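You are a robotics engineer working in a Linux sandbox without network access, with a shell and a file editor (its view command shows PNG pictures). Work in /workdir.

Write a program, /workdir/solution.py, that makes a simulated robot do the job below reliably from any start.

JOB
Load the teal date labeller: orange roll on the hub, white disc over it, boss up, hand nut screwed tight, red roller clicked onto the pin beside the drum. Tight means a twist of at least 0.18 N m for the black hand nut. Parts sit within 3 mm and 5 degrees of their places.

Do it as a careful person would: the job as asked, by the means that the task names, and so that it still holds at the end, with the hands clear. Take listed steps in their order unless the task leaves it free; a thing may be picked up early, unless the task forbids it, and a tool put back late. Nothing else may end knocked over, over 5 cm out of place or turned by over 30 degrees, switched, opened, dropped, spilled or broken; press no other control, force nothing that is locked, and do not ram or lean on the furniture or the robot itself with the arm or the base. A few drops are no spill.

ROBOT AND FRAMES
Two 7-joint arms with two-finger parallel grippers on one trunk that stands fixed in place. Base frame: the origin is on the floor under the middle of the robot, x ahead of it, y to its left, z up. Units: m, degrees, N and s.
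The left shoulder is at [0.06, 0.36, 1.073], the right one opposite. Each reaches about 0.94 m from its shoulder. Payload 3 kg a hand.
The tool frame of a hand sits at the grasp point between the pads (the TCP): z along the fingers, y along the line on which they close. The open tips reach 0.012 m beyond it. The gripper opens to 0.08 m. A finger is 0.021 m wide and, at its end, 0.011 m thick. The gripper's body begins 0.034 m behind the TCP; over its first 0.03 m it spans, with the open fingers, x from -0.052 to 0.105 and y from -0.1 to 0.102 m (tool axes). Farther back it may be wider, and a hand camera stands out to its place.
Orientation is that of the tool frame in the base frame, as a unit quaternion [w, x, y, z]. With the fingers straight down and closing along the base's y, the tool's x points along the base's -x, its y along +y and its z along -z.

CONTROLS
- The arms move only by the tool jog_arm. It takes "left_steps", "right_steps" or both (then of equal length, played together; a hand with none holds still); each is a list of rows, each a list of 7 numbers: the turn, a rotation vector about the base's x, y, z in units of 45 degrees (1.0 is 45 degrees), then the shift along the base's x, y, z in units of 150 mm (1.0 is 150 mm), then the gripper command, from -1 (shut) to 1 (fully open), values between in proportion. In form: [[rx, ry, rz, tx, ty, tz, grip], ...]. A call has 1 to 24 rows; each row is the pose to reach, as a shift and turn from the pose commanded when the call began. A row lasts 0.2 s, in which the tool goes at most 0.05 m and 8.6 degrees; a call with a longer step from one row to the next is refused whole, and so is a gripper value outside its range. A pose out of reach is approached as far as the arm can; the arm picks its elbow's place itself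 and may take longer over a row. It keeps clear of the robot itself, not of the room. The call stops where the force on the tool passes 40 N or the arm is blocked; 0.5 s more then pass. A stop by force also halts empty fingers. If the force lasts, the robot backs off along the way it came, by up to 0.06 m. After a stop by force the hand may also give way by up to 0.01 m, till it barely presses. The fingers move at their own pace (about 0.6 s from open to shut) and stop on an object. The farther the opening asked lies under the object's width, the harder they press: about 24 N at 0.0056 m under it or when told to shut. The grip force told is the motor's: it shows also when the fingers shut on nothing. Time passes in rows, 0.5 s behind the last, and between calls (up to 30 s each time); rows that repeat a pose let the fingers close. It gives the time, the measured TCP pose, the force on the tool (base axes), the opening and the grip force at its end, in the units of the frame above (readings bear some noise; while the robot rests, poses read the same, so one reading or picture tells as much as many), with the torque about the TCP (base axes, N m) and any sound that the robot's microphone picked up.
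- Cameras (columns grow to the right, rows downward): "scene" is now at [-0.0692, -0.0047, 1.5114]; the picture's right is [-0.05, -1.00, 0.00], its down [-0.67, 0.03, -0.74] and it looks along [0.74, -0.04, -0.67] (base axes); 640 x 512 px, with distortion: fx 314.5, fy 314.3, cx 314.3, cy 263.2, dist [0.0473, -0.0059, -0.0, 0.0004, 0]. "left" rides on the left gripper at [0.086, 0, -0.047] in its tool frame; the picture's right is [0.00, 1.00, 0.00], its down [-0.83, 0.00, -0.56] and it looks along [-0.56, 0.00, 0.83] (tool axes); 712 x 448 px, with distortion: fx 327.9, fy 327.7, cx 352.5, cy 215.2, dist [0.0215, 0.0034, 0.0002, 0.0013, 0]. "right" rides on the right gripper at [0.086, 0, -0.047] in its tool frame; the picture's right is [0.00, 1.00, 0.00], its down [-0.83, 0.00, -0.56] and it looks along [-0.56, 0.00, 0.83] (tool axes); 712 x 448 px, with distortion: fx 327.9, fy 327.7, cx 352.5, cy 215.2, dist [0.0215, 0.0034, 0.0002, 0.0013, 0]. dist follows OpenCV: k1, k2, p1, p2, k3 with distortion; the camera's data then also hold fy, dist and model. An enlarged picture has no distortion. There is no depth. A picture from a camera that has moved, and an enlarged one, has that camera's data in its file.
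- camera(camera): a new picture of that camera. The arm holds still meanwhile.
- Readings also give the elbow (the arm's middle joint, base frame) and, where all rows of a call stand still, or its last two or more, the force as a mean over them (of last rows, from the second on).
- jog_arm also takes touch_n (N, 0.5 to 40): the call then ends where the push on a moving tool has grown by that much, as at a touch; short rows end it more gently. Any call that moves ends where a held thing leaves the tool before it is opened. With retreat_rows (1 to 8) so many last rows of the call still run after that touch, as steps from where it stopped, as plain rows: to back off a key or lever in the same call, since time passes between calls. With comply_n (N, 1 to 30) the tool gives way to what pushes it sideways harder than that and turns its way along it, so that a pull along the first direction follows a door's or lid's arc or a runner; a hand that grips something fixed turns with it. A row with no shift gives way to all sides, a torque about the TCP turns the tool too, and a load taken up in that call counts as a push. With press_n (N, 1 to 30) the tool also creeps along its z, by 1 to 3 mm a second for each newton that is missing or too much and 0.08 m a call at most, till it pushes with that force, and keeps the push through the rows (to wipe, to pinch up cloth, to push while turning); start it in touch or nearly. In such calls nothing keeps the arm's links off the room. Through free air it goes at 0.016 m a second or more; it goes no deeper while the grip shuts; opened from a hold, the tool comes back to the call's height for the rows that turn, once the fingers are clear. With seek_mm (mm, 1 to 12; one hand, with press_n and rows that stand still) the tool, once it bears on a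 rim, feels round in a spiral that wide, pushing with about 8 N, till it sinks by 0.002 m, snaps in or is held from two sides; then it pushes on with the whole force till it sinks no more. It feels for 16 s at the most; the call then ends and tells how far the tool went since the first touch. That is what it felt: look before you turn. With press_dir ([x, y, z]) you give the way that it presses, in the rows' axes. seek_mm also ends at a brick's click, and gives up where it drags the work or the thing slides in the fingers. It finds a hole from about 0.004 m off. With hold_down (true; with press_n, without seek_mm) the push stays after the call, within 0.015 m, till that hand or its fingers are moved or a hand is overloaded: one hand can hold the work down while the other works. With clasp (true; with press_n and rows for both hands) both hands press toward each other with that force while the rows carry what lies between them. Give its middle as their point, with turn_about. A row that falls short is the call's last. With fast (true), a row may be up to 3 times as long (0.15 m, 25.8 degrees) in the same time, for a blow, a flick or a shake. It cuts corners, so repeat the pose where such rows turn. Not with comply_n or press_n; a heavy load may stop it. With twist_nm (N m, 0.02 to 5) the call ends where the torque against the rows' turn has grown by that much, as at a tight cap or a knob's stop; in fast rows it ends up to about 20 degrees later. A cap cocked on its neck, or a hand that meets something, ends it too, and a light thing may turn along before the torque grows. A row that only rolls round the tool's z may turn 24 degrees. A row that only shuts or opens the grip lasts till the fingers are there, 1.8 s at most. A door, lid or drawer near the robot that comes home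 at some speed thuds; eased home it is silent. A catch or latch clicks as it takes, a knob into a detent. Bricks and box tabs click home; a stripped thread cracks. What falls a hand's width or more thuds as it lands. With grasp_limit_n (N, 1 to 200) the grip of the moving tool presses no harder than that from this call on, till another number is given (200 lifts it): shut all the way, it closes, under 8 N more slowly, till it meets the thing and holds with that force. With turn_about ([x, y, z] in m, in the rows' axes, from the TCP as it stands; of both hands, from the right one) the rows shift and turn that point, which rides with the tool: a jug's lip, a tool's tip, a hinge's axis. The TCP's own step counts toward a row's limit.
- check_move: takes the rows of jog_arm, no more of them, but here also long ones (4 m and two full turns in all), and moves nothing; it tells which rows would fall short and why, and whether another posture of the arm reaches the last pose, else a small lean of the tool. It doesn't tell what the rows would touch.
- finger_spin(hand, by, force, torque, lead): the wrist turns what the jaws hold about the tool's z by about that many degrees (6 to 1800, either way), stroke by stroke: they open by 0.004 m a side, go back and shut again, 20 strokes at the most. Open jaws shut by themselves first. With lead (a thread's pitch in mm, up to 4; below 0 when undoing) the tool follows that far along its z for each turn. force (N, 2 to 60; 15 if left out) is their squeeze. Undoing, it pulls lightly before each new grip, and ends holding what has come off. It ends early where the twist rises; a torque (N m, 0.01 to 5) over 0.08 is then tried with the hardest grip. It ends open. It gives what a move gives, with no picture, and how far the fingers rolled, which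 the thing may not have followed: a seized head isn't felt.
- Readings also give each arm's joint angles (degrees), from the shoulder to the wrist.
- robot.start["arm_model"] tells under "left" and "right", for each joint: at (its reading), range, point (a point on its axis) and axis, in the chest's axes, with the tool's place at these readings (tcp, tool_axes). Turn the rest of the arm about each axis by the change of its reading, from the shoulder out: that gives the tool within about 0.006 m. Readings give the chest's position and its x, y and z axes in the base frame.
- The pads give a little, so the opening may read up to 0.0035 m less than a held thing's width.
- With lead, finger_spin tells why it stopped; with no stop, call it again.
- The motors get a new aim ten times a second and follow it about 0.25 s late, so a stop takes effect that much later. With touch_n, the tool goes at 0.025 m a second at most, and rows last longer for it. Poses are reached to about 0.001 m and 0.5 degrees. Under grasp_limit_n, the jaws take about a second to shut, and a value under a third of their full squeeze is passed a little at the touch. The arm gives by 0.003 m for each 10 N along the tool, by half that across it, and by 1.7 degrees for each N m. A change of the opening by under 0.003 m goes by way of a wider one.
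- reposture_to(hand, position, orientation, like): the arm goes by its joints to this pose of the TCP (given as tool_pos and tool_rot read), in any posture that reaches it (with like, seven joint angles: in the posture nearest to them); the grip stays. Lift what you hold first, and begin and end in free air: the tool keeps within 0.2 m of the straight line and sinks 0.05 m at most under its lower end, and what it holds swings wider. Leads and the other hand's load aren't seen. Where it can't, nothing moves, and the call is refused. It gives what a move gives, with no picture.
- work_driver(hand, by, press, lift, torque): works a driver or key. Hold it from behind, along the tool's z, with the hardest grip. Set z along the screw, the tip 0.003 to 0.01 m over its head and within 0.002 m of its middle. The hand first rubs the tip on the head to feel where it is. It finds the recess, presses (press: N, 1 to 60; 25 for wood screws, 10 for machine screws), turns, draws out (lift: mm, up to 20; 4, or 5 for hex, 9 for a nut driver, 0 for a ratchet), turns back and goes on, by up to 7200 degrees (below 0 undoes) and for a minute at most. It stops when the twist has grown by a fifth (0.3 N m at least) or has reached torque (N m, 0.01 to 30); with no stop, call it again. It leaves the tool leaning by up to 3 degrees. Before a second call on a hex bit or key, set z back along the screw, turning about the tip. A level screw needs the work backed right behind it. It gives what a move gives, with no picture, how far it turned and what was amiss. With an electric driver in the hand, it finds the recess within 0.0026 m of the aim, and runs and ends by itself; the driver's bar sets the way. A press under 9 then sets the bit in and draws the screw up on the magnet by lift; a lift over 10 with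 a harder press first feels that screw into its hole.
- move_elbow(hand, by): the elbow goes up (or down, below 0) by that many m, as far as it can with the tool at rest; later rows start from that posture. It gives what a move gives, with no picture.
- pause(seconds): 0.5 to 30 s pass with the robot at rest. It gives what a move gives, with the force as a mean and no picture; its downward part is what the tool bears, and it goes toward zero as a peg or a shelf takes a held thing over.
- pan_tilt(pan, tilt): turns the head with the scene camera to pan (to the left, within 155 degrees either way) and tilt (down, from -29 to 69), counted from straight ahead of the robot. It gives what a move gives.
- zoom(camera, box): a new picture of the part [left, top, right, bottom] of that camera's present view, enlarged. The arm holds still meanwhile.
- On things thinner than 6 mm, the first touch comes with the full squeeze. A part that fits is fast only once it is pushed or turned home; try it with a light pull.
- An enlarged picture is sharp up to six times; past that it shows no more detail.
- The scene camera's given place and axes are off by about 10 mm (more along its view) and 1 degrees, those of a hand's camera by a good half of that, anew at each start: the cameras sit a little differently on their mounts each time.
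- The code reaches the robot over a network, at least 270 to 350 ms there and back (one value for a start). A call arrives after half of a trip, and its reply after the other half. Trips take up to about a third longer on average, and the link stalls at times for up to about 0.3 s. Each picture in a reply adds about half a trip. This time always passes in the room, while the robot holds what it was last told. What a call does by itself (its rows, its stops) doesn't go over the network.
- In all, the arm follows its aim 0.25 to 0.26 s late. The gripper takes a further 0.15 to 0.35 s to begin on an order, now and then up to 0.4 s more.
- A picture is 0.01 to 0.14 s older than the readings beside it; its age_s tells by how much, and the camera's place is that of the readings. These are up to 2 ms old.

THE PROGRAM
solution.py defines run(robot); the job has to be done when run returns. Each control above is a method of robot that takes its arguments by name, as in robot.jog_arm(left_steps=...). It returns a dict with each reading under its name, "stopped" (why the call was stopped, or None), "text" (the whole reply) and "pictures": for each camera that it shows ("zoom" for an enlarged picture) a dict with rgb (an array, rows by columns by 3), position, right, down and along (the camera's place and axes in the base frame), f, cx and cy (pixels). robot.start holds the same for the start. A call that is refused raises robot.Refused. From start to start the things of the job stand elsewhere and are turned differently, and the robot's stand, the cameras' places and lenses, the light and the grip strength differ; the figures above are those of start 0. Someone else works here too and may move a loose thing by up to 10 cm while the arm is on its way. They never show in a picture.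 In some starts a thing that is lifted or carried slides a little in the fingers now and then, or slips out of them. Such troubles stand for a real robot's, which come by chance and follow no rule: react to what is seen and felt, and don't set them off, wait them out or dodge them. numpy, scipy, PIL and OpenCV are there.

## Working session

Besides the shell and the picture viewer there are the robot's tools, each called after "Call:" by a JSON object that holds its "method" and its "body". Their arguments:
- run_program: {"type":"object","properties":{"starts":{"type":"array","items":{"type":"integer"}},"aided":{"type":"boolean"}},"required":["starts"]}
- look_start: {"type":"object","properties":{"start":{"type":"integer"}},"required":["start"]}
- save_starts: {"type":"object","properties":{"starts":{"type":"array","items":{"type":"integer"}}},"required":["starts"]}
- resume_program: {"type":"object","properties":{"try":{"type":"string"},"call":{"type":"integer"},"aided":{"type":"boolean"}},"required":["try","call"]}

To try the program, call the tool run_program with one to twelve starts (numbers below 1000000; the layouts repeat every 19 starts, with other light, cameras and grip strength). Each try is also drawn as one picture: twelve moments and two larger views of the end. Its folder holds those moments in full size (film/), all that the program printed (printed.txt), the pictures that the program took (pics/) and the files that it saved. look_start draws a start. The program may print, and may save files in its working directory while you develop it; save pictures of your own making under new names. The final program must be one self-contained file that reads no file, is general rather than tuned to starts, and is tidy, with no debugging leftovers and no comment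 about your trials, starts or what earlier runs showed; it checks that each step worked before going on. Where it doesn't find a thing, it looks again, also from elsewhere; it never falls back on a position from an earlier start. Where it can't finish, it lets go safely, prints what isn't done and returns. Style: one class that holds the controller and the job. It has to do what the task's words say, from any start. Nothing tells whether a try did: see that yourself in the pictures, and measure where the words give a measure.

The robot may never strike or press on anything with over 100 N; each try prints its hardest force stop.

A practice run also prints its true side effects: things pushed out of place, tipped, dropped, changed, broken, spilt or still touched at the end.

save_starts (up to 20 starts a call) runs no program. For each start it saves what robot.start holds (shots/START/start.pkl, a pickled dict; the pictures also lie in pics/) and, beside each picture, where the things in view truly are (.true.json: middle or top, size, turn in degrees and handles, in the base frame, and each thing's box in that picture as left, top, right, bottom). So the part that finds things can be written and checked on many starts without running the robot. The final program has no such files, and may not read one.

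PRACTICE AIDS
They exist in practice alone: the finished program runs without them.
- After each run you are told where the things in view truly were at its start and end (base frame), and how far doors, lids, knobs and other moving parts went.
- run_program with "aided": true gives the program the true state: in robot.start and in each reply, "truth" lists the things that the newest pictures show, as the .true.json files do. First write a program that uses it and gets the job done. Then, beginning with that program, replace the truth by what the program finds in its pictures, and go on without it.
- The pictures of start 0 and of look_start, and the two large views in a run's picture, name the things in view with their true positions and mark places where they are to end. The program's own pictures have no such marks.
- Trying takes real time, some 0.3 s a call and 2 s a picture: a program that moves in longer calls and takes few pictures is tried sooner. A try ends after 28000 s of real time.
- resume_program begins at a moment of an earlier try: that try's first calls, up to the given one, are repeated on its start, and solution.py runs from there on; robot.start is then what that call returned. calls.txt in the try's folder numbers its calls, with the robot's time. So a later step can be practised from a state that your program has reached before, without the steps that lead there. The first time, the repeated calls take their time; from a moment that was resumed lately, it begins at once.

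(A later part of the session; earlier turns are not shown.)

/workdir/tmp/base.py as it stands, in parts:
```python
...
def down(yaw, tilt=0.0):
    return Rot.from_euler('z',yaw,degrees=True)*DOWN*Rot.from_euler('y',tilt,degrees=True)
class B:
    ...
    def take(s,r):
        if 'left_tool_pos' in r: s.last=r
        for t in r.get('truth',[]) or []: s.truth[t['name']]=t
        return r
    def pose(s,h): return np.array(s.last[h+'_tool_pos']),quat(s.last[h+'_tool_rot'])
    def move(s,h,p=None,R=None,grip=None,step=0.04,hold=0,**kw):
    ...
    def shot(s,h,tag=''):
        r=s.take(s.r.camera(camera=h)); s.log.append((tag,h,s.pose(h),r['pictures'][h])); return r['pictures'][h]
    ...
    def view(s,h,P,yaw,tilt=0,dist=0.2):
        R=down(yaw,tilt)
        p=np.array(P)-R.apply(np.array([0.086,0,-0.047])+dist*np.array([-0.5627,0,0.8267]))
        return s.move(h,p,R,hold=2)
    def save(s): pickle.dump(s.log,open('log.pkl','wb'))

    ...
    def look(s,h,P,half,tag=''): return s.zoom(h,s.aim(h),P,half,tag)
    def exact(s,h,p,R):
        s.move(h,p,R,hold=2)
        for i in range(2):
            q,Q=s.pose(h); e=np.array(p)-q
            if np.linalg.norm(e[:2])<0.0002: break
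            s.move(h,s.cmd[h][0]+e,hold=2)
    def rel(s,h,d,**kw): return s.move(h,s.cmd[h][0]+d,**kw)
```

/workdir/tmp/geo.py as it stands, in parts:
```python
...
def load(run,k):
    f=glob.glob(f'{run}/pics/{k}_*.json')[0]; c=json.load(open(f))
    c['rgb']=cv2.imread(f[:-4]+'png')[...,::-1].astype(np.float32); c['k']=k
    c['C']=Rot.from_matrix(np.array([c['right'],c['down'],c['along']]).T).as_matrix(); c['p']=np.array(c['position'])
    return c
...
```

Call:
{"method": "run_program", "body": {"starts": [0], "aided": true}}

```text
start 0: the program ran to its end; ended at 103 s after 71 calls; force stops 0; side effects: dl nut is still touched; picture: runs/004_start0/film.png
truly, at the start (base frame, m): date labeller middle [0.634, -0.038, 0.887], turned 14.0 degrees; orange label roll middle [0.583, 0.153, 0.861], turned 45.0 degrees; white guide disc middle [0.704, 0.151, 0.858], turned -52.0 degrees; black hand nut middle [0.658, -0.21, 0.858], turned 68.0 degrees; red ink roller middle [0.721, -0.152, 0.87], turned -10.0 degrees; bench scale tare button middle [0.789, 0.275, 0.869], slid to -0.0 (shut 0.0, open 0.002)
truly, at the end (base frame, m): date labeller middle [0.634, -0.038, 0.887], turned 14.0 degrees; orange label roll middle [0.59, -0.048, 0.885], turned 34.0 degrees; white guide disc middle [0.59, -0.049, 0.904], turned -42.0 degrees; black hand nut middle [0.591, -0.049, 0.933], turned 98.0 degrees; red ink roller middle [0.721, -0.152, 0.87], turned -10.0 degrees; goods-in card middle [0.855, 0.145, 0.85], turned -87.0 degrees; picking crate middle [1.025, -0.095, 0.935], turned 0.0 degrees
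truly, parts that move: bench scale tare button slides from 0 (shut) to 2 (open) mm: -0 at the start, -0 to -0 on the way, -0 at the end; scale power switch turns from -9 (shut) to 9 (open) degrees: -9 at the start, -9 to -9 on the way, -9 at the end; ink pad lid turns from 0 (shut) to 175 (open) degrees: -0 at the start, -0 to -0 on the way, -0 at the end; print key slides from 0 (shut) to 3 (open) mm: -0 at the start, -0 to -0 on the way, -0 at the end; printer lid latch slides from 0 (shut) to 7 (open) mm: -0 at the start, -0 to -0 on the way, -0 at the end
-67.0, 'tilt': 34, 'foot_top_z': [0.897, 0.958]} {'name': 'date labeller', 'centre': [0.634, -0.038, 0.887], 'size': [0.19, 0.11, 0.074], 'yaw': 14.0, 'tilt': 0, 'foot_top_z': [0.85, 0.924]}
move left t 73.7 err [0.7 0.2 1.1] [-0.3322  0.0888 -0.2215] F [0.0, 0.4, -0.4] T [-0.02, 0.02, 0.0] gap 0.0501 0.1 stopped None {}
move right t 76.4 err [-3.3  1.7  0.7] [-0.1151  0.1141 -0.0416] F [-0.5, -0.5, 0.0] T [0.01, 0.0, 0.01] gap 0.0601 0.1 stopped None {}
move right t 78.1 err [-2.1  0.7  2. ] [-0.1141 -0.1151 -0.0416] F [0.8, 0.4, -0.7] T [-0.03, -0.03, -0.01] gap 0.0601 0.1 stopped None {}
move right t 80.2 err [-1.3  0.2  1.2] [-0.2292 -0.001  -0.0416] F [0.3, 0.9, -0.1] T [-0.04, 0.01, -0.03] gap 0.0601 0.1 stopped None {}
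move right t 81.7 err [-1.5  0.3  1.8] [-0.1141 -0.1151 -0.0416] F [0.4, -0.1, 0.0] T [0.01, -0.01, 0.03] gap 0.0601 0.0 stopped None {}
move right t 83.2 err [-1.6  0.2  1.1] [-0.1141 -0.1151 -0.0416] F [-0.5, -0.4, 0.2] T [0.01, 0.0, 0.0] gap 0.0601 0.0 stopped None {}
move right t 86.4 err [-1.6  0.6 -0.3] [-0.1141 -0.1151 -0.0416] F [0.4, -0.3, 1.3] T [0.05, 0.0, -0.02] gap 0.0601 0.2 stopped None {}
move right t 89.1 err [-1.6  0.5 -0.2] [-0.1141 -0.1151 -0.0416] F [-0.4, 0.1, -0.1] T [-0.02, 0.01, 0.01] gap 0.031 23.9 stopped None {}
move right t 91.4 err [-1.  0.  1.] [-0.1141 -0.1151 -0.0416] F [-0.9, -0.7, 0.9] T [0.0, 0.02, -0.02] gap 0.031 24.1 stopped None {}
move right t 95.4 err [-1.6943 -0.885  -0.5   ] [ 0.1366 -0.087  -0.1785] F [0.1, 0.0, -0.8] T [0.0, -0.02, -0.02] gap 0.031 24.3 stopped None {}
move right t 97.4 err [ 1.3057 -1.785   5.5   ] [ 0.211  -0.4226 -0.2903] F [4.7, -2.8, 9.4] T [-0.08, -0.08, -0.03] gap 0.0308 24.0 stopped None {}
move right t 99.0 err [-2.1886 -0.7701 -1.6   ] [ 0.      0.     -0.0419] F [-0.5, 0.3, -1.1] T [-0.03, 0.0, 0.03] gap 0.0307 23.7 stopped None {}
move right t 100.5 err [-0.7829 -0.6551  0.1   ] [ 0.1367 -0.0871 -0.0419] F [0.8, -0.1, 0.3] T [0.01, 0.01, 0.01] gap 0.0307 23.6 stopped None {}
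move right t 102.2 err [-2.1829 -0.5551  8.1   ] [ 0.1119  0.0248 -0.0419] F [-0.3, 0.3, 0.0] T [-0.01, 0.0, 0.0] gap 0.0307 24.3 stopped stopped in row 5 (right hand): the force on the tool changed by as much as was asked; the commanded pose now lies on the row's line, as far along as the tool got {'stopped in row 5 (right hand)': "the force on the tool changed by as much as was asked; the commanded pose now lies on the row's line, as far along as the tool got"}
  z [0.     0.0002 0.0837]
```

```bash
cd /workdir; cut -c1-260 runs/004_start0/printed.txt; cat > tmp/dump.py <<'E'
import pickle,sys,cv2,numpy as np
run,cols,sc=sys.argv[1],int(sys.argv[2]),float(sys.argv[3]); log=pickle.load(open(run+'/log.pkl','rb'))
sel=[int(a) for a in sys.argv[4:]] or range(len(log)); ims=[]
for i in sel:
    im=cv2.resize(log[i][3]['rgb'][:448,:,::-1],None,fx=sc,fy=sc,interpolation=cv2.INTER_AREA); cv2.putText(im,f'{i} {log[i][0]}',(3,14),0,0.5,(0,255,255),1); ims.append(im)
while len(ims)%cols: ims.append(ims[0]*0)
cv2.imwrite('tmp/m.png',np.vstack([np.hstack(ims[i:i+cols]) for i in range(0,len(ims),cols)]))
E
python3 tmp/dump.py runs/004_start0 4 0.62
```

```text
move right t 1.7 err [-1.2  0.  -0.2] [ 0.1146 -0.2292  0.    ] F [-0.2, 0.3, -0.7] T [0.02, 0.0, 0.01] gap 0.0801 0.2 stopped None {}
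move left t 3.6 err [ 1.8 -0.4  2.9] [ 0.0929 -0.1327 -0.0359] F [-0.7, 0.1, 0.5] T [0.01, -0.03, -0.02] gap 0.0799 0.1 stopped None {}
move left t 5.3 err [1.8 1.  1.5] [ 0.073  -0.2456  0.077 ] F [-0.1, 0.4, -1.6] T [0.01, 0.02, 0.01] gap 0.0799 0.0 stopped None {}
move left t 7.3 err [2.2 1.2 0.2] [ 0.073  -0.2456  0.077 ] F [0.7, 0.0, -0.8] T [-0.01, 0.02, 0.02] gap 0.0799 0.0 stopped None {}
move left t 8.8 err [1.6 0.8 0.2] [ 0.073  -0.2456  0.077 ] F [-0.4, 0.3, -0.1] T [0.01, 0.0, 0.01] gap 0.0799 0.2 stopped None {}
move left t 10.2 err [1.  0.5 0.2] [ 0.073  -0.2456  0.077 ] F [-0.8, 1.3, 0.3] T [0.01, 0.0, -0.01] gap 0.0799 0.1 stopped None {}
move left t 13.4 err [ 0.   0.3 -1.1] [ 0.073  -0.2456  0.077 ] F [0.4, 0.8, -0.4] T [-0.03, -0.01, 0.01] gap 0.0799 0.1 stopped None {}
move left t 16.1 err [ 0.   0.2 -0.9] [ 0.073  -0.2456  0.077 ] F [-1.0, -0.2, 0.1] T [0.0, 0.01, -0.04] gap 0.0553 23.2 stopped None {}
move left t 18.4 err [1.1 0.4 0.8] [ 0.073  -0.2456  0.077 ] F [-0.5, -0.5, -0.7] T [0.05, 0.0, -0.01] gap 0.0553 24.1 stopped None {}
move left t 22.6 err [ 0.4057 -0.285  -1.3   ] [ 0.      0.     -0.1285] F [0.1, -0.1, -1.1] T [-0.01, -0.02, 0.02] gap 0.0553 24.3 stopped None {}
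move left t 24.7 err [ 1.3057 -0.485  -2.    ] [ 0.      0.     -0.1285] F [0.5, -0.2, -0.4] T [0.01, 0.04, 0.01] gap 0.0553 24.0 stopped None {}
move left t 26.2 err [ 1.6114 -1.1701 -2.1   ] [ 0.      0.     -0.1285] F [-0.4, 0.1, -1.0] T [0.0, 0.01, 0.02] gap 0.0553 23.9 stopped None {}
move left t 27.7 err [ 1.0171 -0.5551 -1.1   ] [ 0.      0.     -0.1285] F [0.0, 0.8, -0.3] T [-0.01, 0.0, -0.01] gap 0.0553 23.6 stopped None {}
move left t 31.6 err [ 0.5171  0.0449 -0.1   ] [ 0.      0.     -0.1285] F [1.0, 0.2, -0.1] T [0.02, -0.02, 0.01] gap 0.0553 23.8 stopped None {}
  z [-0.0011  0.0012  0.045 ]
move left t 34.0 err [0.5171 0.0449 0.2   ] [ 0.      0.     -0.1285] F [0.5, -1.0, 0.6] T [0.02, -0.02, -0.03] gap 0.0701 0.1 stopped None {}
move left t 36.0 err [0.6171 1.1449 1.    ] [ 0.      0.     -0.1285] F [0.5, -0.7, -0.2] T [-0.03, 0.02, -0.01] gap 0.0701 0.0 stopped None {}
{'name': 'orange label roll', 'centre': [0.59, -0.048, 0.885], 'size': [0.056, 0.056, 0.022], 'yaw': 34.0, 'tilt': 0, 'foot_top_z': [0.874, 0.896]} {'name': 'date labeller', 'centre': [0.634, -0.038, 0.887], 'size': [0.19, 0.11, 0.074], 'yaw': 14.0, 'tilt': 0,
move left t 38.7 err [1.5 0.2 0.7] [-0.1128  0.0199 -0.1487] F [-0.7, -0.8, 0.5] T [0.08, -0.02, 0.02] gap 0.0499 0.1 stopped None {}
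move left t 40.3 err [-0.3  1.6 -0.8] [ 0.      0.     -0.0359] F [1.1, -0.6, -0.2] T [0.02, 0.02, -0.02] gap 0.0499 0.1 stopped None {}
move left t 42.3 err [-0.7  1.5 -1.5] [ 0.      0.     -0.0359] F [-0.3, -0.1, 0.6] T [0.0, -0.02, -0.02] gap 0.0499 0.0 stopped None {}
move left t 43.8 err [-0.7  1.  -0.8] [ 0.      0.     -0.0359] F [0.3, -0.2, -0.4] T [0.0, -0.01, 0.01] gap 0.0499 0.0 stopped None {}
move left t 45.3 err [-0.8  0.7 -1.1] [ 0.      0.     -0.0359] F [-0.6, 0.2, -0.5] T [-0.01, 0.03, 0.03] gap 0.0499 0.1 stopped None {}
move left t 48.4 err [ 0.5 -0.3  0.2] [ 0.      0.     -0.0359] F [-0.2, 0.3, 0.9] T [-0.02, 0.03, 0.0] gap 0.0499 0.3 stopped None {}
move left t 51.0 err [ 0.5 -0.3  0.2] [ 0.      0.     -0.0359] F [-0.3, -0.3, -0.9] T [0.04, -0.03, 0.0] gap 0.0251 24.1 stopped None {}
move left t 53.2 err [ 1.5 -1.3  0.8] [ 0.      0.     -0.0359] F [0.2, -0.3, -0.4] T [-0.03, 0.01, -0.01] gap 0.0251 23.2 stopped None {}
move left t 57.7 err [0.4057 0.615  1.6   ] [ 0.2215 -0.0593  0.2036] F [0.1, -0.5, -0.5] T [0.02, 0.03, -0.05] gap 0.0251 24.1 stopped None {}
move left t 59.7 err [1.7057 0.115  1.4   ] [ 0.2215 -0.0593  0.2036] F [-0.2, 0.7, 1.4] T [0.0, -0.02, 0.01] gap 0.0251 23.9 stopped None {}
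move left t 61.3 err [1.2114 0.2299 1.2   ] [ 0.2215 -0.0593  0.2036] F [-0.1, 0.0, 0.6] T [0.01, -0.01, 0.0] gap 0.0251 23.6 stopped None {}
move left t 62.7 err [0.7171 0.4449 0.9   ] [ 0.2215 -0.0593  0.2036] F [0.5, 0.5, 0.2] T [-0.03, 0.01, -0.02] gap 0.0251 24.6 stopped None {}
move left t 64.1 err [ 0.7171  0.1449 32.2   ] [ 0.2215 -0.0593  0.2036] F [-0.3, -0.5, -0.1] T [0.02, 0.02, 0.02] gap 0.0251 23.7 stopped stopped in row 3 (left hand): the force on the tool changed by as much as was asked; the commanded pose now lies on the r
  z [-0.0005 -0.0001  0.092 ]
move left t 66.8 err [0.1 0.  0. ] [0. 0. 0.] F [0.9, 0.4, -0.2] T [-0.01, -0.02, -0.02] gap 0.0501 0.1 stopped None {}
move left t 68.8 err [0.  0.4 1.4] [0. 0. 0.] F [0.2, -0.1, 0.0] T [0.03, 0.03, -0.02] gap 0.0501 0.1 stopped None {}
{'name': 'white guide disc', 'centre': [0.587, -0.047, 0.928], 'size': [0.062, 0.062, 0.016], 'yaw': -67.0, 'tilt': 34, 'foot_top_z': [0.897, 0.958]} {'name': 'date labeller', 'centre': [0.634, -0.038, 0.887], 'size': [0.19, 0.11, 0.074], 'yaw': 14.0, 'tilt': 
move left t 73.7 err [0.7 0.2 1.1] [-0.3322  0.0888 -0.2215] F [0.0, 0.4, -0.4] T [-0.02, 0.02, 0.0] gap 0.0501 0.1 stopped None {}
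move right t 76.4 err [-3.3  1.7  0.7] [-0.1151  0.1141 -0.0416] F [-0.5, -0.5, 0.0] T [0.01, 0.0, 0.01] gap 0.0601 0.1 stopped None {}
move right t 78.1 err [-2.1  0.7  2. ] [-0.1141 -0.1151 -0.0416] F [0.8, 0.4, -0.7] T [-0.03, -0.03, -0.01] gap 0.0601 0.1 stopped None {}
move right t 80.2 err [-1.3  0.2  1.2] [-0.2292 -0.001  -0.0416] F [0.3, 0.9, -0.1] T [-0.04, 0.01, -0.03] gap 0.0601 0.1 stopped None {}
move right t 81.7 err [-1.5  0.3  1.8] [-0.1141 -0.1151 -0.0416] F [0.4, -0.1, 0.0] T [0.01, -0.01, 0.03] gap 0.0601 0.0 stopped None {}
move right t 83.2 err [-1.6  0.2  1.1] [-0.1141 -0.1151 -0.0416] F [-0.5, -0.4, 0.2] T [0.01, 0.0, 0.0] gap 0.0601 0.0 stopped None {}
move right t 86.4 err [-1.6  0.6 -0.3] [-0.1141 -0.1151 -0.0416] F [0.4, -0.3, 1.3] T [0.05, 0.0, -0.02] gap 0.0601 0.2 stopped None {}
move right t 89.1 err [-1.6  0.5 -0.2] [-0.1141 -0.1151 -0.0416] F [-0.4, 0.1, -0.1] T [-0.02, 0.01, 0.01] gap 0.031 23.9 stopped None {}
move right t 91.4 err [-1.  0.  1.] [-0.1141 -0.1151 -0.0416] F [-0.9, -0.7, 0.9] T [0.0, 0.02, -0.02] gap 0.031 24.1 stopped None {}
move right t 95.4 err [-1.6943 -0.885  -0.5   ] [ 0.1366 -0.087  -0.1785] F [0.1, 0.0, -0.8] T [0.0, -0.02, -0.02] gap 0.031 24.3 stopped None {}
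move right t 97.4 err [ 1.3057 -1.785   5.5   ] [ 0.211  -0.4226 -0.2903] F [4.7, -2.8, 9.4] T [-0.08, -0.08, -0.03] gap 0.0308 24.0 stopped None {}
move right t 99.0 err [-2.1886 -0.7701 -1.6   ] [ 0.      0.     -0.0419] F [-0.5, 0.3, -1.1] T [-0.03, 0.0, 0.03] gap 0.0307 23.7 stopped None {}
move right t 100.5 err [-0.7829 -0.6551  0.1   ] [ 0.1367 -0.0871 -0.0419] F [0.8, -0.1, 0.3] T [0.01, 0.01, 0.01] gap 0.0307 23.6 stopped None {}
move right t 102.2 err [-2.1829 -0.5551  8.1   ] [ 0.1119  0.0248 -0.0419] F [-0.3, 0.3, 0.0] T [-0.01, 0.0, 0.0] gap 0.0307 24.3 stopped stopped in row 5 (right hand): the force on the tool changed by as much as was asked; the commanded pose now lies on the r
  z [0.     0.0002 0.0837]
```

View /workdir/tmp/m.png

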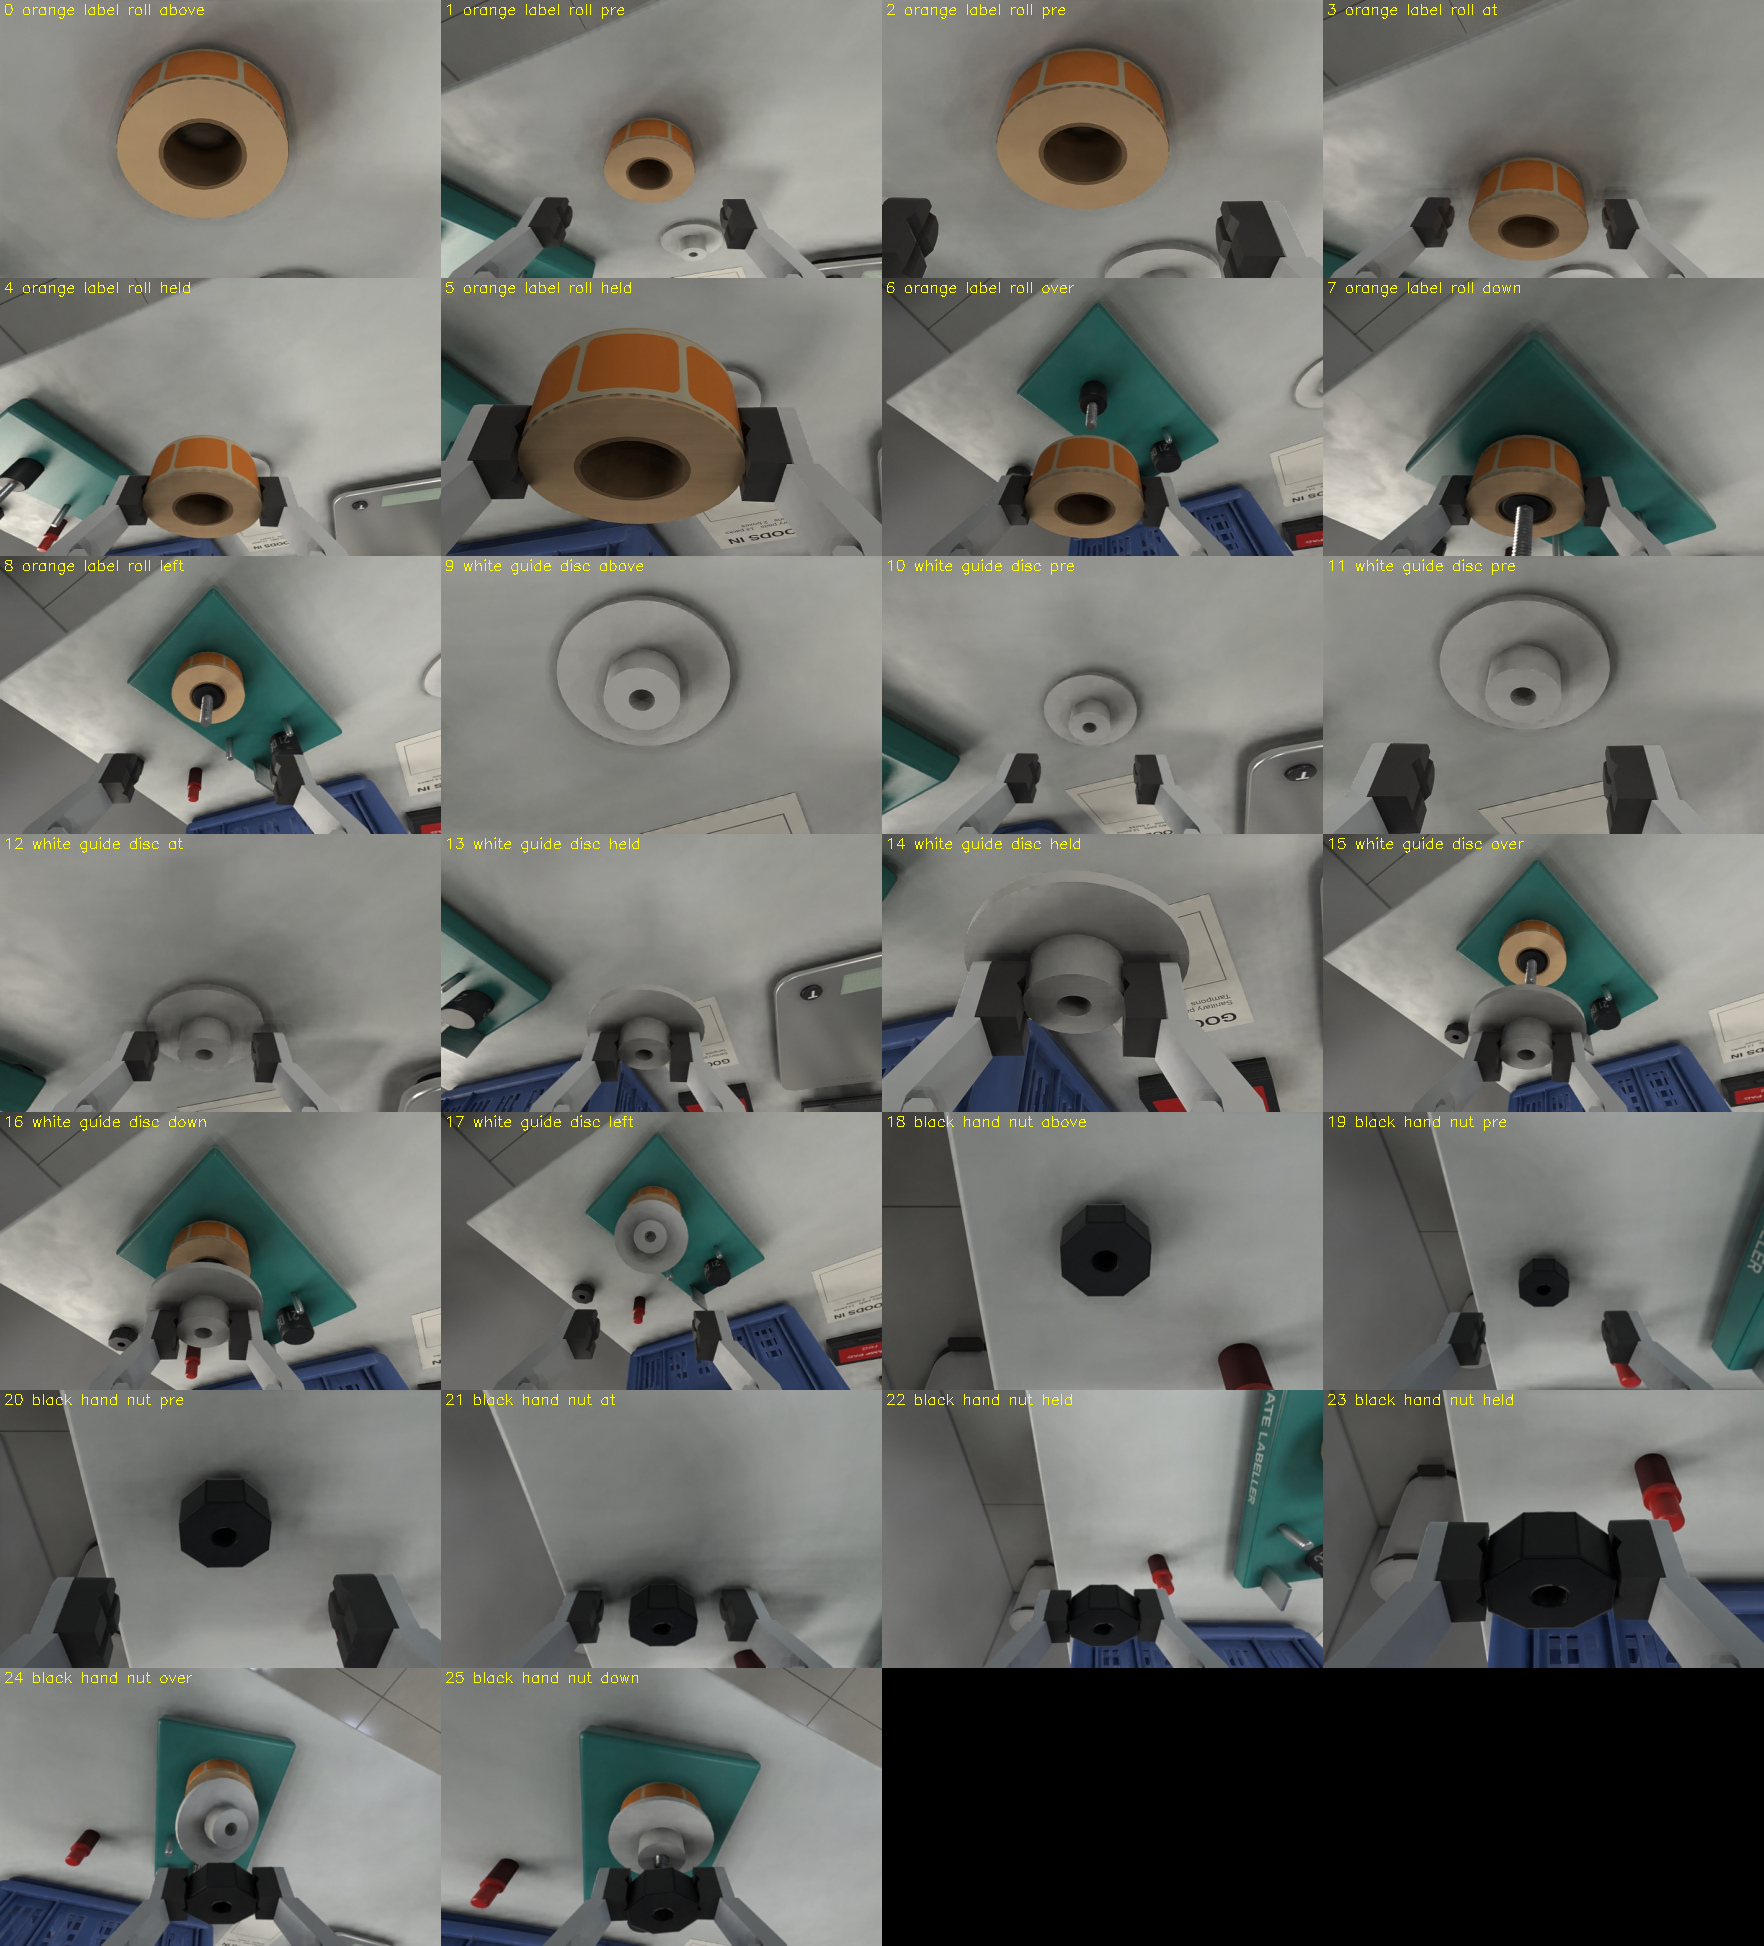

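```bash
cd /workdir; tail -3 runs/004_start0/calls.txt; cat > tmp/e3.py <<'E'
def run(robot):
    b=B(robot)
    try: job(b)
    finally: b.save()
def job(b):
    robot=b.r; h='right'
    L=np.array([0.634,-0.038,0.85]); Y=Rot.from_euler('z',14.3,degrees=True)
    hub=L+Y.apply([-0.045,0,0]); pin=L+Y.apply([0.036,0.022,0])
    Z=np.array([0,0,1.0]); G=lambda w:w/0.04-1
    def say(r):
        b.take(r); print('\n'.join(l for l in r['text'].split('\n') if not l.startswith(('left','chest','head','right_elbow')))); print('  z',b.pose(h)[0]-hub, b.truth['black hand nut'], b.truth['date labeller']['centre'],b.truth['date labeller']['yaw']); b.cmd[h]=b.pose(h)
    say(robot.jog_arm(right_steps=[[0,0,0,0,0,0,-1]]*5,press_n=5))
    b.shot(h,'pressed')
    for i in range(4):
        r=robot.finger_spin(hand=h,by=720,lead=1.25,torque=0.3); b.shot(h,'spun'); say(r)
        if 'twist' in r['text']: break
E
cat tmp/base.py tmp/e3.py > solution.py
```

```text
69 100.5 s jog_arm
70 102.2 s jog_arm
71 102.7 s camera
```

Call:
{"method": "resume_program", "body": {"try": "runs/004_start0", "call": 71, "aided": true}}

```text
start 0: the program ran to its end; ended at 294 s after 10 calls; force stops 0; side effects: none; picture: runs/005_start0/film.png
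truly, at the start (base frame, m): date labeller middle [0.634, -0.038, 0.887], turned 14.0 degrees; orange label roll middle [0.583, 0.153, 0.861], turned 45.0 degrees; white guide disc middle [0.704, 0.151, 0.858], turned -52.0 degrees; black hand nut middle [0.658, -0.21, 0.858], turned 68.0 degrees; red ink roller middle [0.721, -0.152, 0.87], turned -10.0 degrees; bench scale tare button middle [0.789, 0.275, 0.869], slid to -0.0 (shut 0.0, open 0.002)
truly, at the end (base frame, m): date labeller middle [0.634, -0.038, 0.887], turned 14.0 degrees; orange label roll middle [0.59, -0.048, 0.885], turned 34.0 degrees; white guide disc middle [0.591, -0.049, 0.904], turned -46.0 degrees; black hand nut middle [0.59, -0.049, 0.921], turned 78.0 degrees; red ink roller middle [0.721, -0.152, 0.87], turned -10.0 degrees; goods-in card middle [0.855, 0.145, 0.85], turned -87.0 degrees; bench scale tare button middle [0.789, 0.275, 0.869], slid to -0.0 (shut 0.0, open 0.002); picking crate middle [1.025, -0.095, 0.935], turned 0.0 degrees
truly, parts that move: bench scale tare button slides from 0 (shut) to 2 (open) mm: -0 at the start, -0 to -0 on the way, -0 at the end; scale power switch turns from -9 (shut) to 9 (open) degrees: -9 at the start, -9 to -9 on the way, -9 at the end; ink pad lid turns from 0 (shut) to 175 (open) degrees: -0 at the start, -0 to -0 on the way, -0 at the end; print key slides from 0 (shut) to 3 (open) mm: -0 at the start, -0 to -0 on the way, -0 at the end; printer lid latch slides from 0 (shut) to 7 (open) mm: -0 at the start, -0 to -0 on the way, -0 at the end; printer power switch turns from -9 (shut) to 9 (open) degrees: -9 at the start, -9 to -9 on the way, -9 at the end
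ol's z of: [120.0, -250.0]
  z [0.0004 0.0001 0.081 ] {'name': 'black hand nut', 'centre': [0.591, -0.049, 0.928], 'size': [0.032, 0.032, 0.017], 'yaw': 98.0, 'tilt': 0, 'foot_top_z': [0.92, 0.937]} [0.634, -0.038, 0.887] 14.0
time: 154.4
right_tool_pos: [0.5902, -0.049, 0.9271]
right_tool_rot: [-0.001, -0.213, 0.977, 0.003]
right_force: [-0.8, 0.2, -1.0]
right_mean force: [0.03, -0.06, 0.09]
right_wrist_torque: [0.02, -0.01, -0.01]
right_finger_gap: 0.0478
right_grip_force: 0.1
right_joint angles: [18.6, 21.6, 12.4, 112.2, -5.7, 46.7, 9.4]
fingers rolled: 720.0
strokes: 6
  z [-0.0002  0.0001  0.0771] {'name': 'black hand nut', 'centre': [0.59, -0.049, 0.926], 'size': [0.032, 0.032, 0.017], 'yaw': 99.0, 'tilt': 0, 'foot_top_z': [0.917, 0.934]} [0.634, -0.038, 0.887] 14.0
time: 208.7
right_tool_pos: [0.5907, -0.0489, 0.9249]
right_tool_rot: [-0.005, -0.214, 0.977, 0.01]
right_force: [-0.4, 0.3, 0.5]
right_mean force: [0.03, 0.1, 0.12]
right_wrist_torque: [0.04, 0.0, 0.0]
right_finger_gap: 0.0478
right_grip_force: 0.1
right_joint angles: [18.6, 22.0, 12.2, 112.0, -4.6, 46.8, 8.4]
fingers rolled: 720.0
strokes: 6
  z [0.0003 0.0002 0.0749] {'name': 'black hand nut', 'centre': [0.59, -0.049, 0.923], 'size': [0.032, 0.032, 0.017], 'yaw': 100.0, 'tilt': 0, 'foot_top_z': [0.915, 0.932]} [0.634, -0.038, 0.887] 14.0
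time: 263.2
right_tool_pos: [0.5905, -0.0489, 0.9218]
right_tool_rot: [-0.009, -0.21, 0.977, 0.016]
right_force: [-0.7, 0.0, -0.7]
right_mean force: [-0.02, 0.08, 0.01]
right_wrist_torque: [0.03, -0.02, 0.01]
right_finger_gap: 0.0478
right_grip_force: 0.0
right_joint angles: [18.4, 22.3, 12.3, 111.9, -3.5, 46.7, 7.9]
fingers rolled: 720.0
strokes: 6
  z [0.0001 0.0002 0.0718] {'name': 'black hand nut', 'centre': [0.59, -0.049, 0.921], 'size': [0.032, 0.032, 0.017], 'yaw': 99.0, 'tilt': 0, 'foot_top_z': [0.912, 0.929]} [0.634, -0.038, 0.887] 14.0
time: 292.7
right_tool_pos: [0.5895, -0.0494, 0.9213]
right_tool_rot: [-0.001, -0.529, 0.848, 0.015]
right_force: [-0.2, 0.1, -0.9]
right_mean force: [-0.03, 0.31, 0.02]
right_wrist_torque: [0.0, -0.04, 0.02]
right_finger_gap: 0.0471
right_grip_force: 0.1
right_joint angles: [12.8, 22.7, 18.2, 112.3, -7.2, 46.4, -29.1]
fingers rolled: 137.0
strokes: 4
stopped: the twist at the wrist rose to the torque asked for
  z [-0.0009 -0.0003  0.0713] {'name': 'black hand nut', 'centre': [0.59, -0.049, 0.921], 'size': [0.032, 0.032, 0.017], 'yaw': 78.0, 'tilt': 0, 'foot_top_z': [0.912, 0.929]} [0.634, -0.038, 0.887] 14.0
```

```bash
cd /workdir; head -14 runs/005_start0/printed.txt | cut -c1-250; python3 tmp/dump.py runs/005_start0 3 0.8; cat runs/005_start0/calls.txt | tail -11
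```

```text
time: 100.9
right_tool_pos: [0.5908, -0.049, 0.931]
right_tool_rot: [-0.001, -0.217, 0.976, 0.002]
right_force: [0.2, -0.5, 2.0]
right_mean force: [-0.29, -1.28, 1.97]
right_wrist_torque: [0.13, 0.19, 0.0]
right_finger_gap: 0.0306
right_grip_force: 24.1
right_joint angles: [17.2, 21.5, 14.0, 111.9, -6.7, 47.4, 9.7]
right joints allow a turn about the tool's z of: [120.0, -250.0]
  z [0.0004 0.0001 0.081 ] {'name': 'black hand nut', 'centre': [0.591, -0.049, 0.928], 'size': [0.032, 0.032, 0.017], 'yaw': 98.0, 'tilt': 0, 'foot_top_z': [0.92, 0.937]} [0.634, -0.038, 0.887] 14.0
time: 154.4
right_tool_pos: [0.5902, -0.049, 0.9271]
right_tool_rot: [-0.001, -0.213, 0.977, 0.003]
71 98.8 s camera
72 100.9 s jog_arm
73 101.3 s camera
74 154.4 s finger_spin
75 154.8 s camera
76 208.7 s finger_spin
77 209.1 s camera
78 263.2 s finger_spin
79 263.6 s camera
80 292.7 s finger_spin
81 293.2 s camera
```

View /workdir/tmp/m.png

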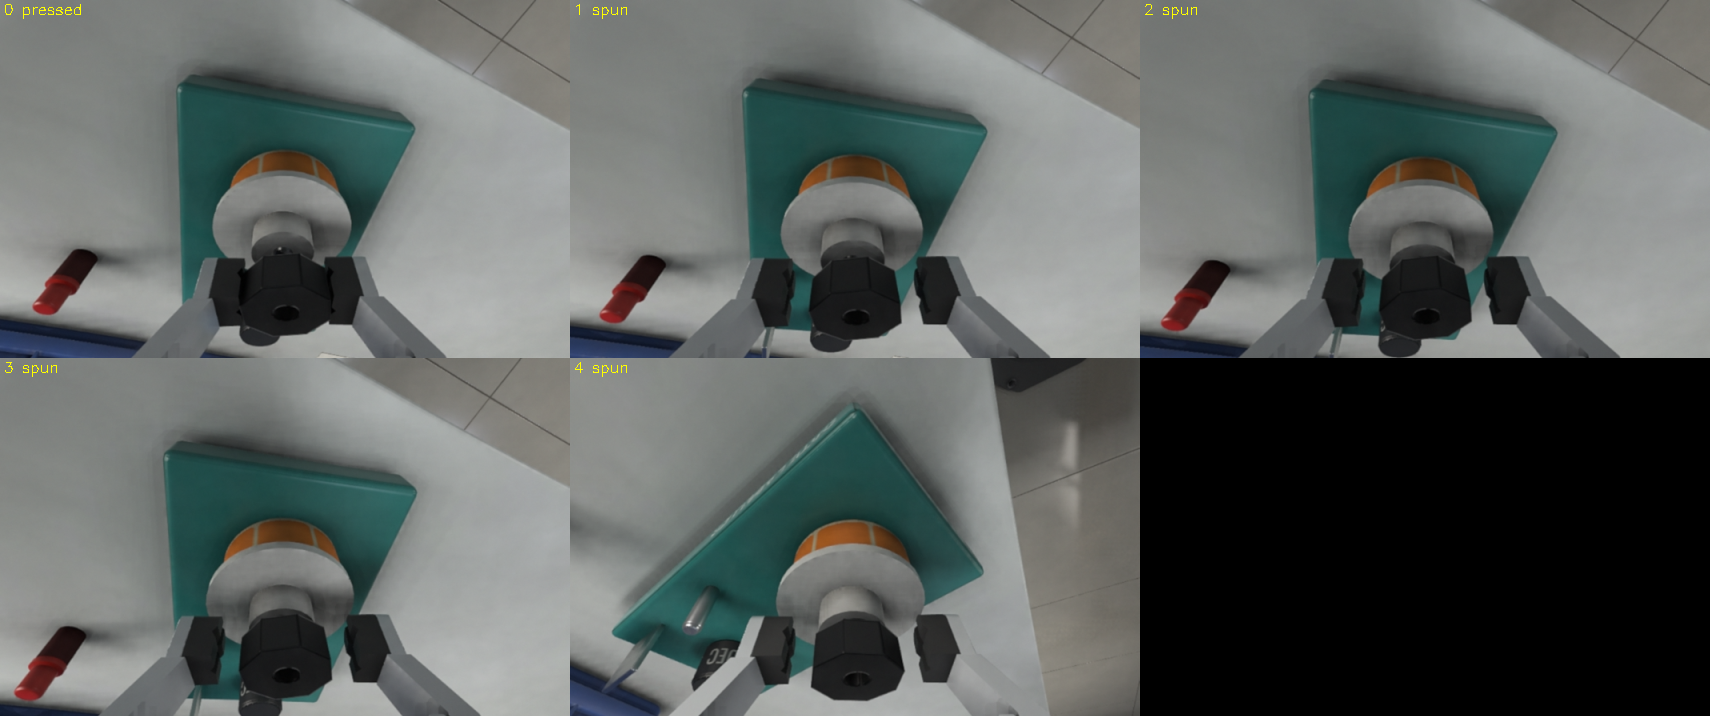

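```bash
cd /workdir; cat > tmp/e4.py <<'E'
def run(robot):
    b=B(robot)
    try: job(b)
    finally: b.save()
def job(b):
    robot=b.r; h='right'
    L=np.array([0.634,-0.038,0.85]); Y=Rot.from_euler('z',14.3,degrees=True)
    hub=L+Y.apply([-0.045,0,0]); pin=L+Y.apply([0.036,0.022,0])
    Z=np.array([0,0,1.0]); G=lambda w:w/0.04-1
    def say(r,P=hub):
        b.take(r); print('\n'.join(l for l in r['text'].split('\n') if not l.startswith(('left','chest','head','right_elbow','right_joint','right joints')))); print('  z',b.pose(h)[0]-P); b.cmd[h]=b.pose(h)
    b.grip[h]=G(0.05)
    b.move(h,hub+Z*0.077,down(78-22.5),hold=2)
    b.move(h,grip=-1,hold=3)
    for i in range(8):
        b.move(h,R=Rot.from_euler('z',-2,degrees=True)*b.cmd[h][1],hold=3,twist_nm=0.3)
        b.shot(h,'t'); print(b.truth['black hand nut']['yaw'],b.truth['date labeller']['yaw'])
        if abs(b.last['right_wrist_torque'][2])>0.33: break
    b.move(h,grip=G(0.05),hold=3)
    b.rel(h,Z*0.06); b.shot(h,'nut')
    C=lambda n:np.array(b.truth[n]['centre'][:2]+[0.85])
    n='red ink roller'; zg=0.0395
    P=C(n); R=down(0)
    b.move(h,P+Z*0.14,R,grip=G(0.035))
    b.exact(h,P+Z*(zg+0.035),R); b.shot(h,n+' pre'); b.look(h,P+Z*0.02,0.035,n+' pre')
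    b.rel(h,-Z*0.035,step=0.01,hold=2); b.shot(h,n+' at')
    b.move(h,grip=-1,hold=3)
    b.rel(h,Z*0.09,step=0.02,hold=2); b.shot(h,n+' held'); b.look(h,b.pose(h)[0]-Z*0.02,0.03,n+' held')
    R=down(20)
    b.move(h,pin+Z*(zg+0.085),R,hold=2,step=0.025); b.shot(h,n+' over')
    b.exact(h,pin+Z*(zg+0.049),R); b.shot(h,n+' close')
    say(robot.jog_arm(right_steps=[[0,0,0,0,0,0,-1]]*3,press_n=10,seek_mm=3),pin); b.shot(h,'seek'); print(b.truth[n])
    say(robot.jog_arm(right_steps=[[0,0,0,0,0,0,-1]]*10,press_n=20),pin); b.shot(h,'press'); print(b.truth[n])
    for i in range(4):
        b.rel(h,Z*0.0015,hold=4); print(b.last['right_mean force'],b.pose(h)[0]-pin)
    b.move(h,grip=G(0.03),hold=3)
    b.rel(h,Z*0.07,step=0.02,hold=2); b.shot(h,n+' left'); print(b.truth[n],b.truth['date labeller'])
    b.view(h,L+Z*0.04,30,-15,0.22); b.look(h,L+Z*0.04,0.08,'end')
E
cat tmp/base.py tmp/e4.py > solution.py
```

```text
(no output)
```

Call:
{"method": "resume_program", "body": {"try": "runs/005_start0", "call": 80, "aided": true}}

```text
start 0: the program ran to its end; ended at 371 s after 52 calls; force stops 0; side effects: none; picture: runs/006_start0/film.png
truly, at the start (base frame, m): date labeller middle [0.634, -0.038, 0.887], turned 14.0 degrees; orange label roll middle [0.583, 0.153, 0.861], turned 45.0 degrees; white guide disc middle [0.704, 0.151, 0.858], turned -52.0 degrees; black hand nut middle [0.658, -0.21, 0.858], turned 68.0 degrees; red ink roller middle [0.721, -0.152, 0.87], turned -10.0 degrees; bench scale tare button middle [0.789, 0.275, 0.869], slid to -0.0 (shut 0.0, open 0.002)
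truly, at the end (base frame, m): date labeller middle [0.633, -0.038, 0.887], turned 14.0 degrees; orange label roll middle [0.59, -0.048, 0.885], turned 34.0 degrees; white guide disc middle [0.59, -0.049, 0.904], turned -46.0 degrees; black hand nut middle [0.59, -0.049, 0.921], turned 79.0 degrees; red ink roller middle [0.663, -0.008, 0.894], turned 11.0 degrees; goods-in card middle [0.855, 0.145, 0.85], turned -87.0 degrees; bench scale tare button middle [0.789, 0.275, 0.869], slid to -0.0 (shut 0.0, open 0.002)
truly, parts that move: bench scale tare button slides from 0 (shut) to 2 (open) mm: -0 at the start, -0 to -0 on the way, -0 at the end; ink pad lid turns from 0 (shut) to 175 (open) degrees: -0 at the start, -0 to -0 on the way, -0 at the end; scale power switch turns from -9 (shut) to 9 (open) degrees: -9 at the start, -9 to -9 on the way, -9 at the end
_tool_pos: [0.6618, -0.0084, 0.9121]
right_tool_rot: [0.007, -0.172, 0.985, 0.001]
right_force: [0.4, -0.1, 0.7]
right_mean force: [-0.39, -0.06, 4.74]
right_wrist_torque: [-0.01, -0.01, -0.01]
right_finger_gap: 0.0129
right_grip_force: 24.0
the right tool went since the first touch: [-0.0018, -0.0009, -0.0199]
heard: snap
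stopped in row 3 (right hand): it sank and bears again, or is held from two sides; the commanded pose is now the measured one
  z [-0.0017 -0.0006  0.0621]
{'name': 'red ink roller', 'centre': [0.663, -0.008, 0.894], 'size': [0.019, 0.019, 0.04], 'yaw': 10.0, 'tilt': 0, 'foot_top_z': [0.874, 0.914]}
time: 355.2
right_tool_pos: [0.6618, -0.0084, 0.912]
right_tool_rot: [0.01, -0.172, 0.985, 0.002]
right_force: [-7.7, -5.0, 19.5]
right_mean force: [-6.92, -4.78, 17.97]
right_wrist_torque: [-0.1, 0.06, 0.0]
right_finger_gap: 0.0129
right_grip_force: 23.8
  z [-0.0017 -0.0006  0.062 ]
{'name': 'red ink roller', 'centre': [0.663, -0.008, 0.894], 'size': [0.019, 0.019, 0.04], 'yaw': 10.0, 'tilt': 0, 'foot_top_z': [0.874, 0.914]}
move right t 357.6 err [ 0.1  0.1 -1.5] [0. 0. 0.] F [-7.9, -4.8, 17.3] T [-0.07, 0.09, -0.01] gap 0.0129 23.9 stopped None {}
[-6.67, -4.4, 17.31] [-0.0016 -0.0005  0.062 ]
move right t 359.5 err [ 0.1  0.1 -3. ] [0. 0. 0.] F [-6.4, -4.8, 15.7] T [-0.05, 0.05, -0.02] gap 0.0129 24.0 stopped None {}
[-6.42, -4.24, 15.57] [-0.0016 -0.0005  0.062 ]
move right t 361.4 err [ 0.2  0.1 -4.5] [-0.0197  0.1129  0.0002] F [-4.6, -2.7, 11.7] T [-0.06, 0.06, -0.05] gap 0.0129 23.7 stopped None {}
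[-4.94, -3.28, 12.05] [-0.0015 -0.0005  0.062 ]
move right t 363.3 err [ 0.3  0.1 -5.9] [-0.1523  0.2061 -0.0007] F [-2.1, -2.2, 8.3] T [-0.05, 0.14, 0.0] gap 0.0129 23.9 stopped None {}
[-2.8, -2.0, 8.73] [-0.0014 -0.0005  0.0621]
move right t 365.9 err [ 0.3  0.1 -5.9] [-0.1523  0.2061 -0.0007] F [0.1, 0.3, -0.6] T [-0.02, -0.03, -0.01] gap 0.0299 0.0 stopped None {}
move right t 367.9 err [  0.3   0.9 -11.6] [-0.1523  0.2061 -0.0007] F [-0.1, -0.8, 0.2] T [0.03, 0.02, -0.03] gap 0.0299 0.2 stopped None {}
{'name': 'red ink roller', 'centre': [0.663, -0.008, 0.894], 'size': [0.019, 0.019, 0.04], 'yaw': 11.0, 'tilt': 0, 'foot_top_z': [0.874, 0.914]} {'name': 'date labeller', 'centre': [0.633, -0.038, 0.887], 'size': [0.19, 0.11, 0.074], 'yaw': 14.0, 'tilt': 0, 'foot_top_z': [0.85, 0.924]}
move right t 370.3 err [  1.3465   0.6071 -11.9965] [-0.1325  0.5672  0.0562] F [-0.5, 0.6, -0.4] T [0.03, -0.04, 0.02] gap 0.0299 0.2 stopped None {}
```

```bash
cd /workdir; head -42 runs/006_start0/printed.txt | cut -c1-250; python3 tmp/dump.py runs/006_start0 4 0.62
```

```text
move right t 295.6 err [ 0.1057 -0.185   0.4   ] [ 0.2082 -0.1495 -0.063 ] F [0.0, 0.4, -0.1] T [-0.02, 0.02, 0.01] gap 0.0496 0.0 stopped None {}
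move right t 298.1 err [-0.5943  0.415   0.2   ] [ 0.2081 -0.1494  0.0384] F [-0.3, 0.1, -0.4] T [-0.1, -0.13, -0.11] gap 0.0311 23.8 stopped None {}
move right t 300.2 err [-0.3943  0.715   0.3   ] [ 0.1539 -0.0508  0.2451] F [-2.4, 1.7, -0.3] T [-0.11, 0.01, 0.11] gap 0.0311 24.3 stopped None {}
80.0 14.0
move right t 302.8 err [-0.6943  0.415   0.3   ] [ 0.2562 -0.0036  0.4514] F [-2.9, 3.2, 1.5] T [0.11, 0.08, 0.15] gap 0.0312 24.4 stopped None {}
79.0 14.0
move right t 305.9 err [-0.9943  0.015   0.3   ] [ 0.152  -0.0561  0.0423] F [0.2, -0.6, 0.3] T [-0.04, 0.06, 0.01] gap 0.0312 24.2 stopped None {}
79.0 14.0
move right t 308.1 err [-0.7943  0.215   0.3   ] [ 0.1971 -0.1636  0.1458] F [-2.4, 0.6, -1.0] T [-0.1, -0.1, 0.17] gap 0.0312 24.3 stopped None {}
79.0 14.0
move right t 310.8 err [-0.8943  0.215   0.3   ] [ 0.2558 -0.0171  0.1896] F [-0.2, -0.3, 0.4] T [-0.01, 0.03, 0.06] gap 0.0312 23.7 stopped None {}
79.0 14.0
move right t 313.3 err [-0.4943  0.415   0.3   ] [ 0.0849 -0.2129  0.188 ] F [-2.0, 0.0, -0.3] T [0.0, -0.04, 0.09] gap 0.0311 24.2 stopped None {}
79.0 14.0
move right t 315.5 err [-0.7943  0.215   0.3   ] [0.1071 0.0406 0.0815] F [-1.4, 2.5, -0.3] T [0.02, 0.03, 0.06] gap 0.0309 23.9 stopped None {}
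79.0 14.0
move right t 318.1 err [-0.9943  0.015   0.3   ] [0.0691 0.1466 0.0158] F [-4.4, 2.7, 0.0] T [0.06, 0.04, 0.01] gap 0.0309 23.1 stopped None {}
79.0 14.0
move right t 321.1 err [-0.9943  0.015   0.3   ] [ 0.0692  0.1466 -0.0921] F [-0.2, -0.4, -0.2] T [0.01, 0.02, -0.02] gap 0.0499 0.0 stopped None {}
move right t 322.4 err [-1.3943 -0.085   0.2   ] [ 0.0304  0.2545 -0.0921] F [1.0, 0.4, 0.4] T [0.01, 0.0, -0.01] gap 0.0499 0.1 stopped None {}
move right t 324.8 err [ 0.4 -0.5  2.2] [ 0.3438  0.3438 -0.2292] F [-0.8, 0.8, -0.6] T [-0.04, -0.06, -0.03] gap 0.0348 0.1 stopped None {}
move right t 326.5 err [ 0.7 -0.2  1.1] [0.1146 0.2292 0.    ] F [0.1, -0.5, 0.3] T [0.02, -0.01, -0.04] gap 0.0348 0.1 stopped None {}
move right t 328.0 err [ 1.4 -0.3  1. ] [0.1146 0.2292 0.    ] F [-0.2, -0.7, -0.4] T [0.01, 0.04, -0.02] gap 0.0348 0.0 stopped None {}
move right t 329.4 err [ 1.1 -0.1  0.8] [0.1146 0.2292 0.    ] F [0.4, 0.0, 0.2] T [-0.02, -0.01, 0.01] gap 0.0348 0.0 stopped None {}
move right t 332.7 err [ 0.4 -1.   0. ] [0.1146 0.2292 0.    ] F [0.3, 0.1, 0.8] T [0.01, 0.01, -0.01] gap 0.0348 0.1 stopped None {}
move right t 335.3 err [ 0.5 -1.  -0.3] [0.1146 0.2292 0.    ] F [0.5, -0.6, 0.2] T [0.04, -0.01, 0.03] gap 0.0129 24.3 stopped None {}
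move right t 337.6 err [-0.9 -0.7 -0.1] [0.1146 0.2292 0.    ] F [0.0, -0.6, -1.1] T [-0.01, -0.04, 0.05] gap 0.0129 23.9 stopped None {}
move right t 341.3 err [-0.6506 -0.0103 -0.4   ] [-0.1128 -0.0199 -0.077 ] F [-1.2, 0.4, 0.6] T [0.01, -0.02, 0.02] gap 0.0129 24.7 stopped None {}
move right t 343.4 err [-1.6506  0.1897 -0.4   ] [-0.1128 -0.0199 -0.077 ] F [0.6, -0.7, 0.2] T [-0.01, -0.02, 0.01] gap 0.0129 23.9 stopped None {}
move right t 344.8 err [-0.7012  0.1794 -0.6   ] [-0.1128 -0.0199 -0.077 ] F [-0.2, 0.0, -0.4] T [-0.01, 0.03, 0.0] gap 0.0129 24.3 stopped None {}
move right t 346.3 err [-0.7518  0.5691 -0.7   ] [-0.1128 -0.0199 -0.077 ] F [0.1, 0.4, -0.1] T [0.0, 0.03, 0.0] gap 0.0129 23.3 stopped None {}
time: 351.8
right_tool_pos: [0.6618, -0.0084, 0.9121]
right_tool_rot: [0.007, -0.172, 0.985, 0.001]
right_force: [0.4, -0.1, 0.7]
right_mean force: [-0.39, -0.06, 4.74]
right_wrist_torque: [-0.01, -0.01, -0.01]
right_finger_gap: 0.0129
right_grip_force: 24.0
the right tool went since the first touch: [-0.0018, -0.0009, -0.0199]
heard: snap
stopped in row 3 (right hand): it sank and bears again, or is held from two sides; the commanded pose is now the measured one
```

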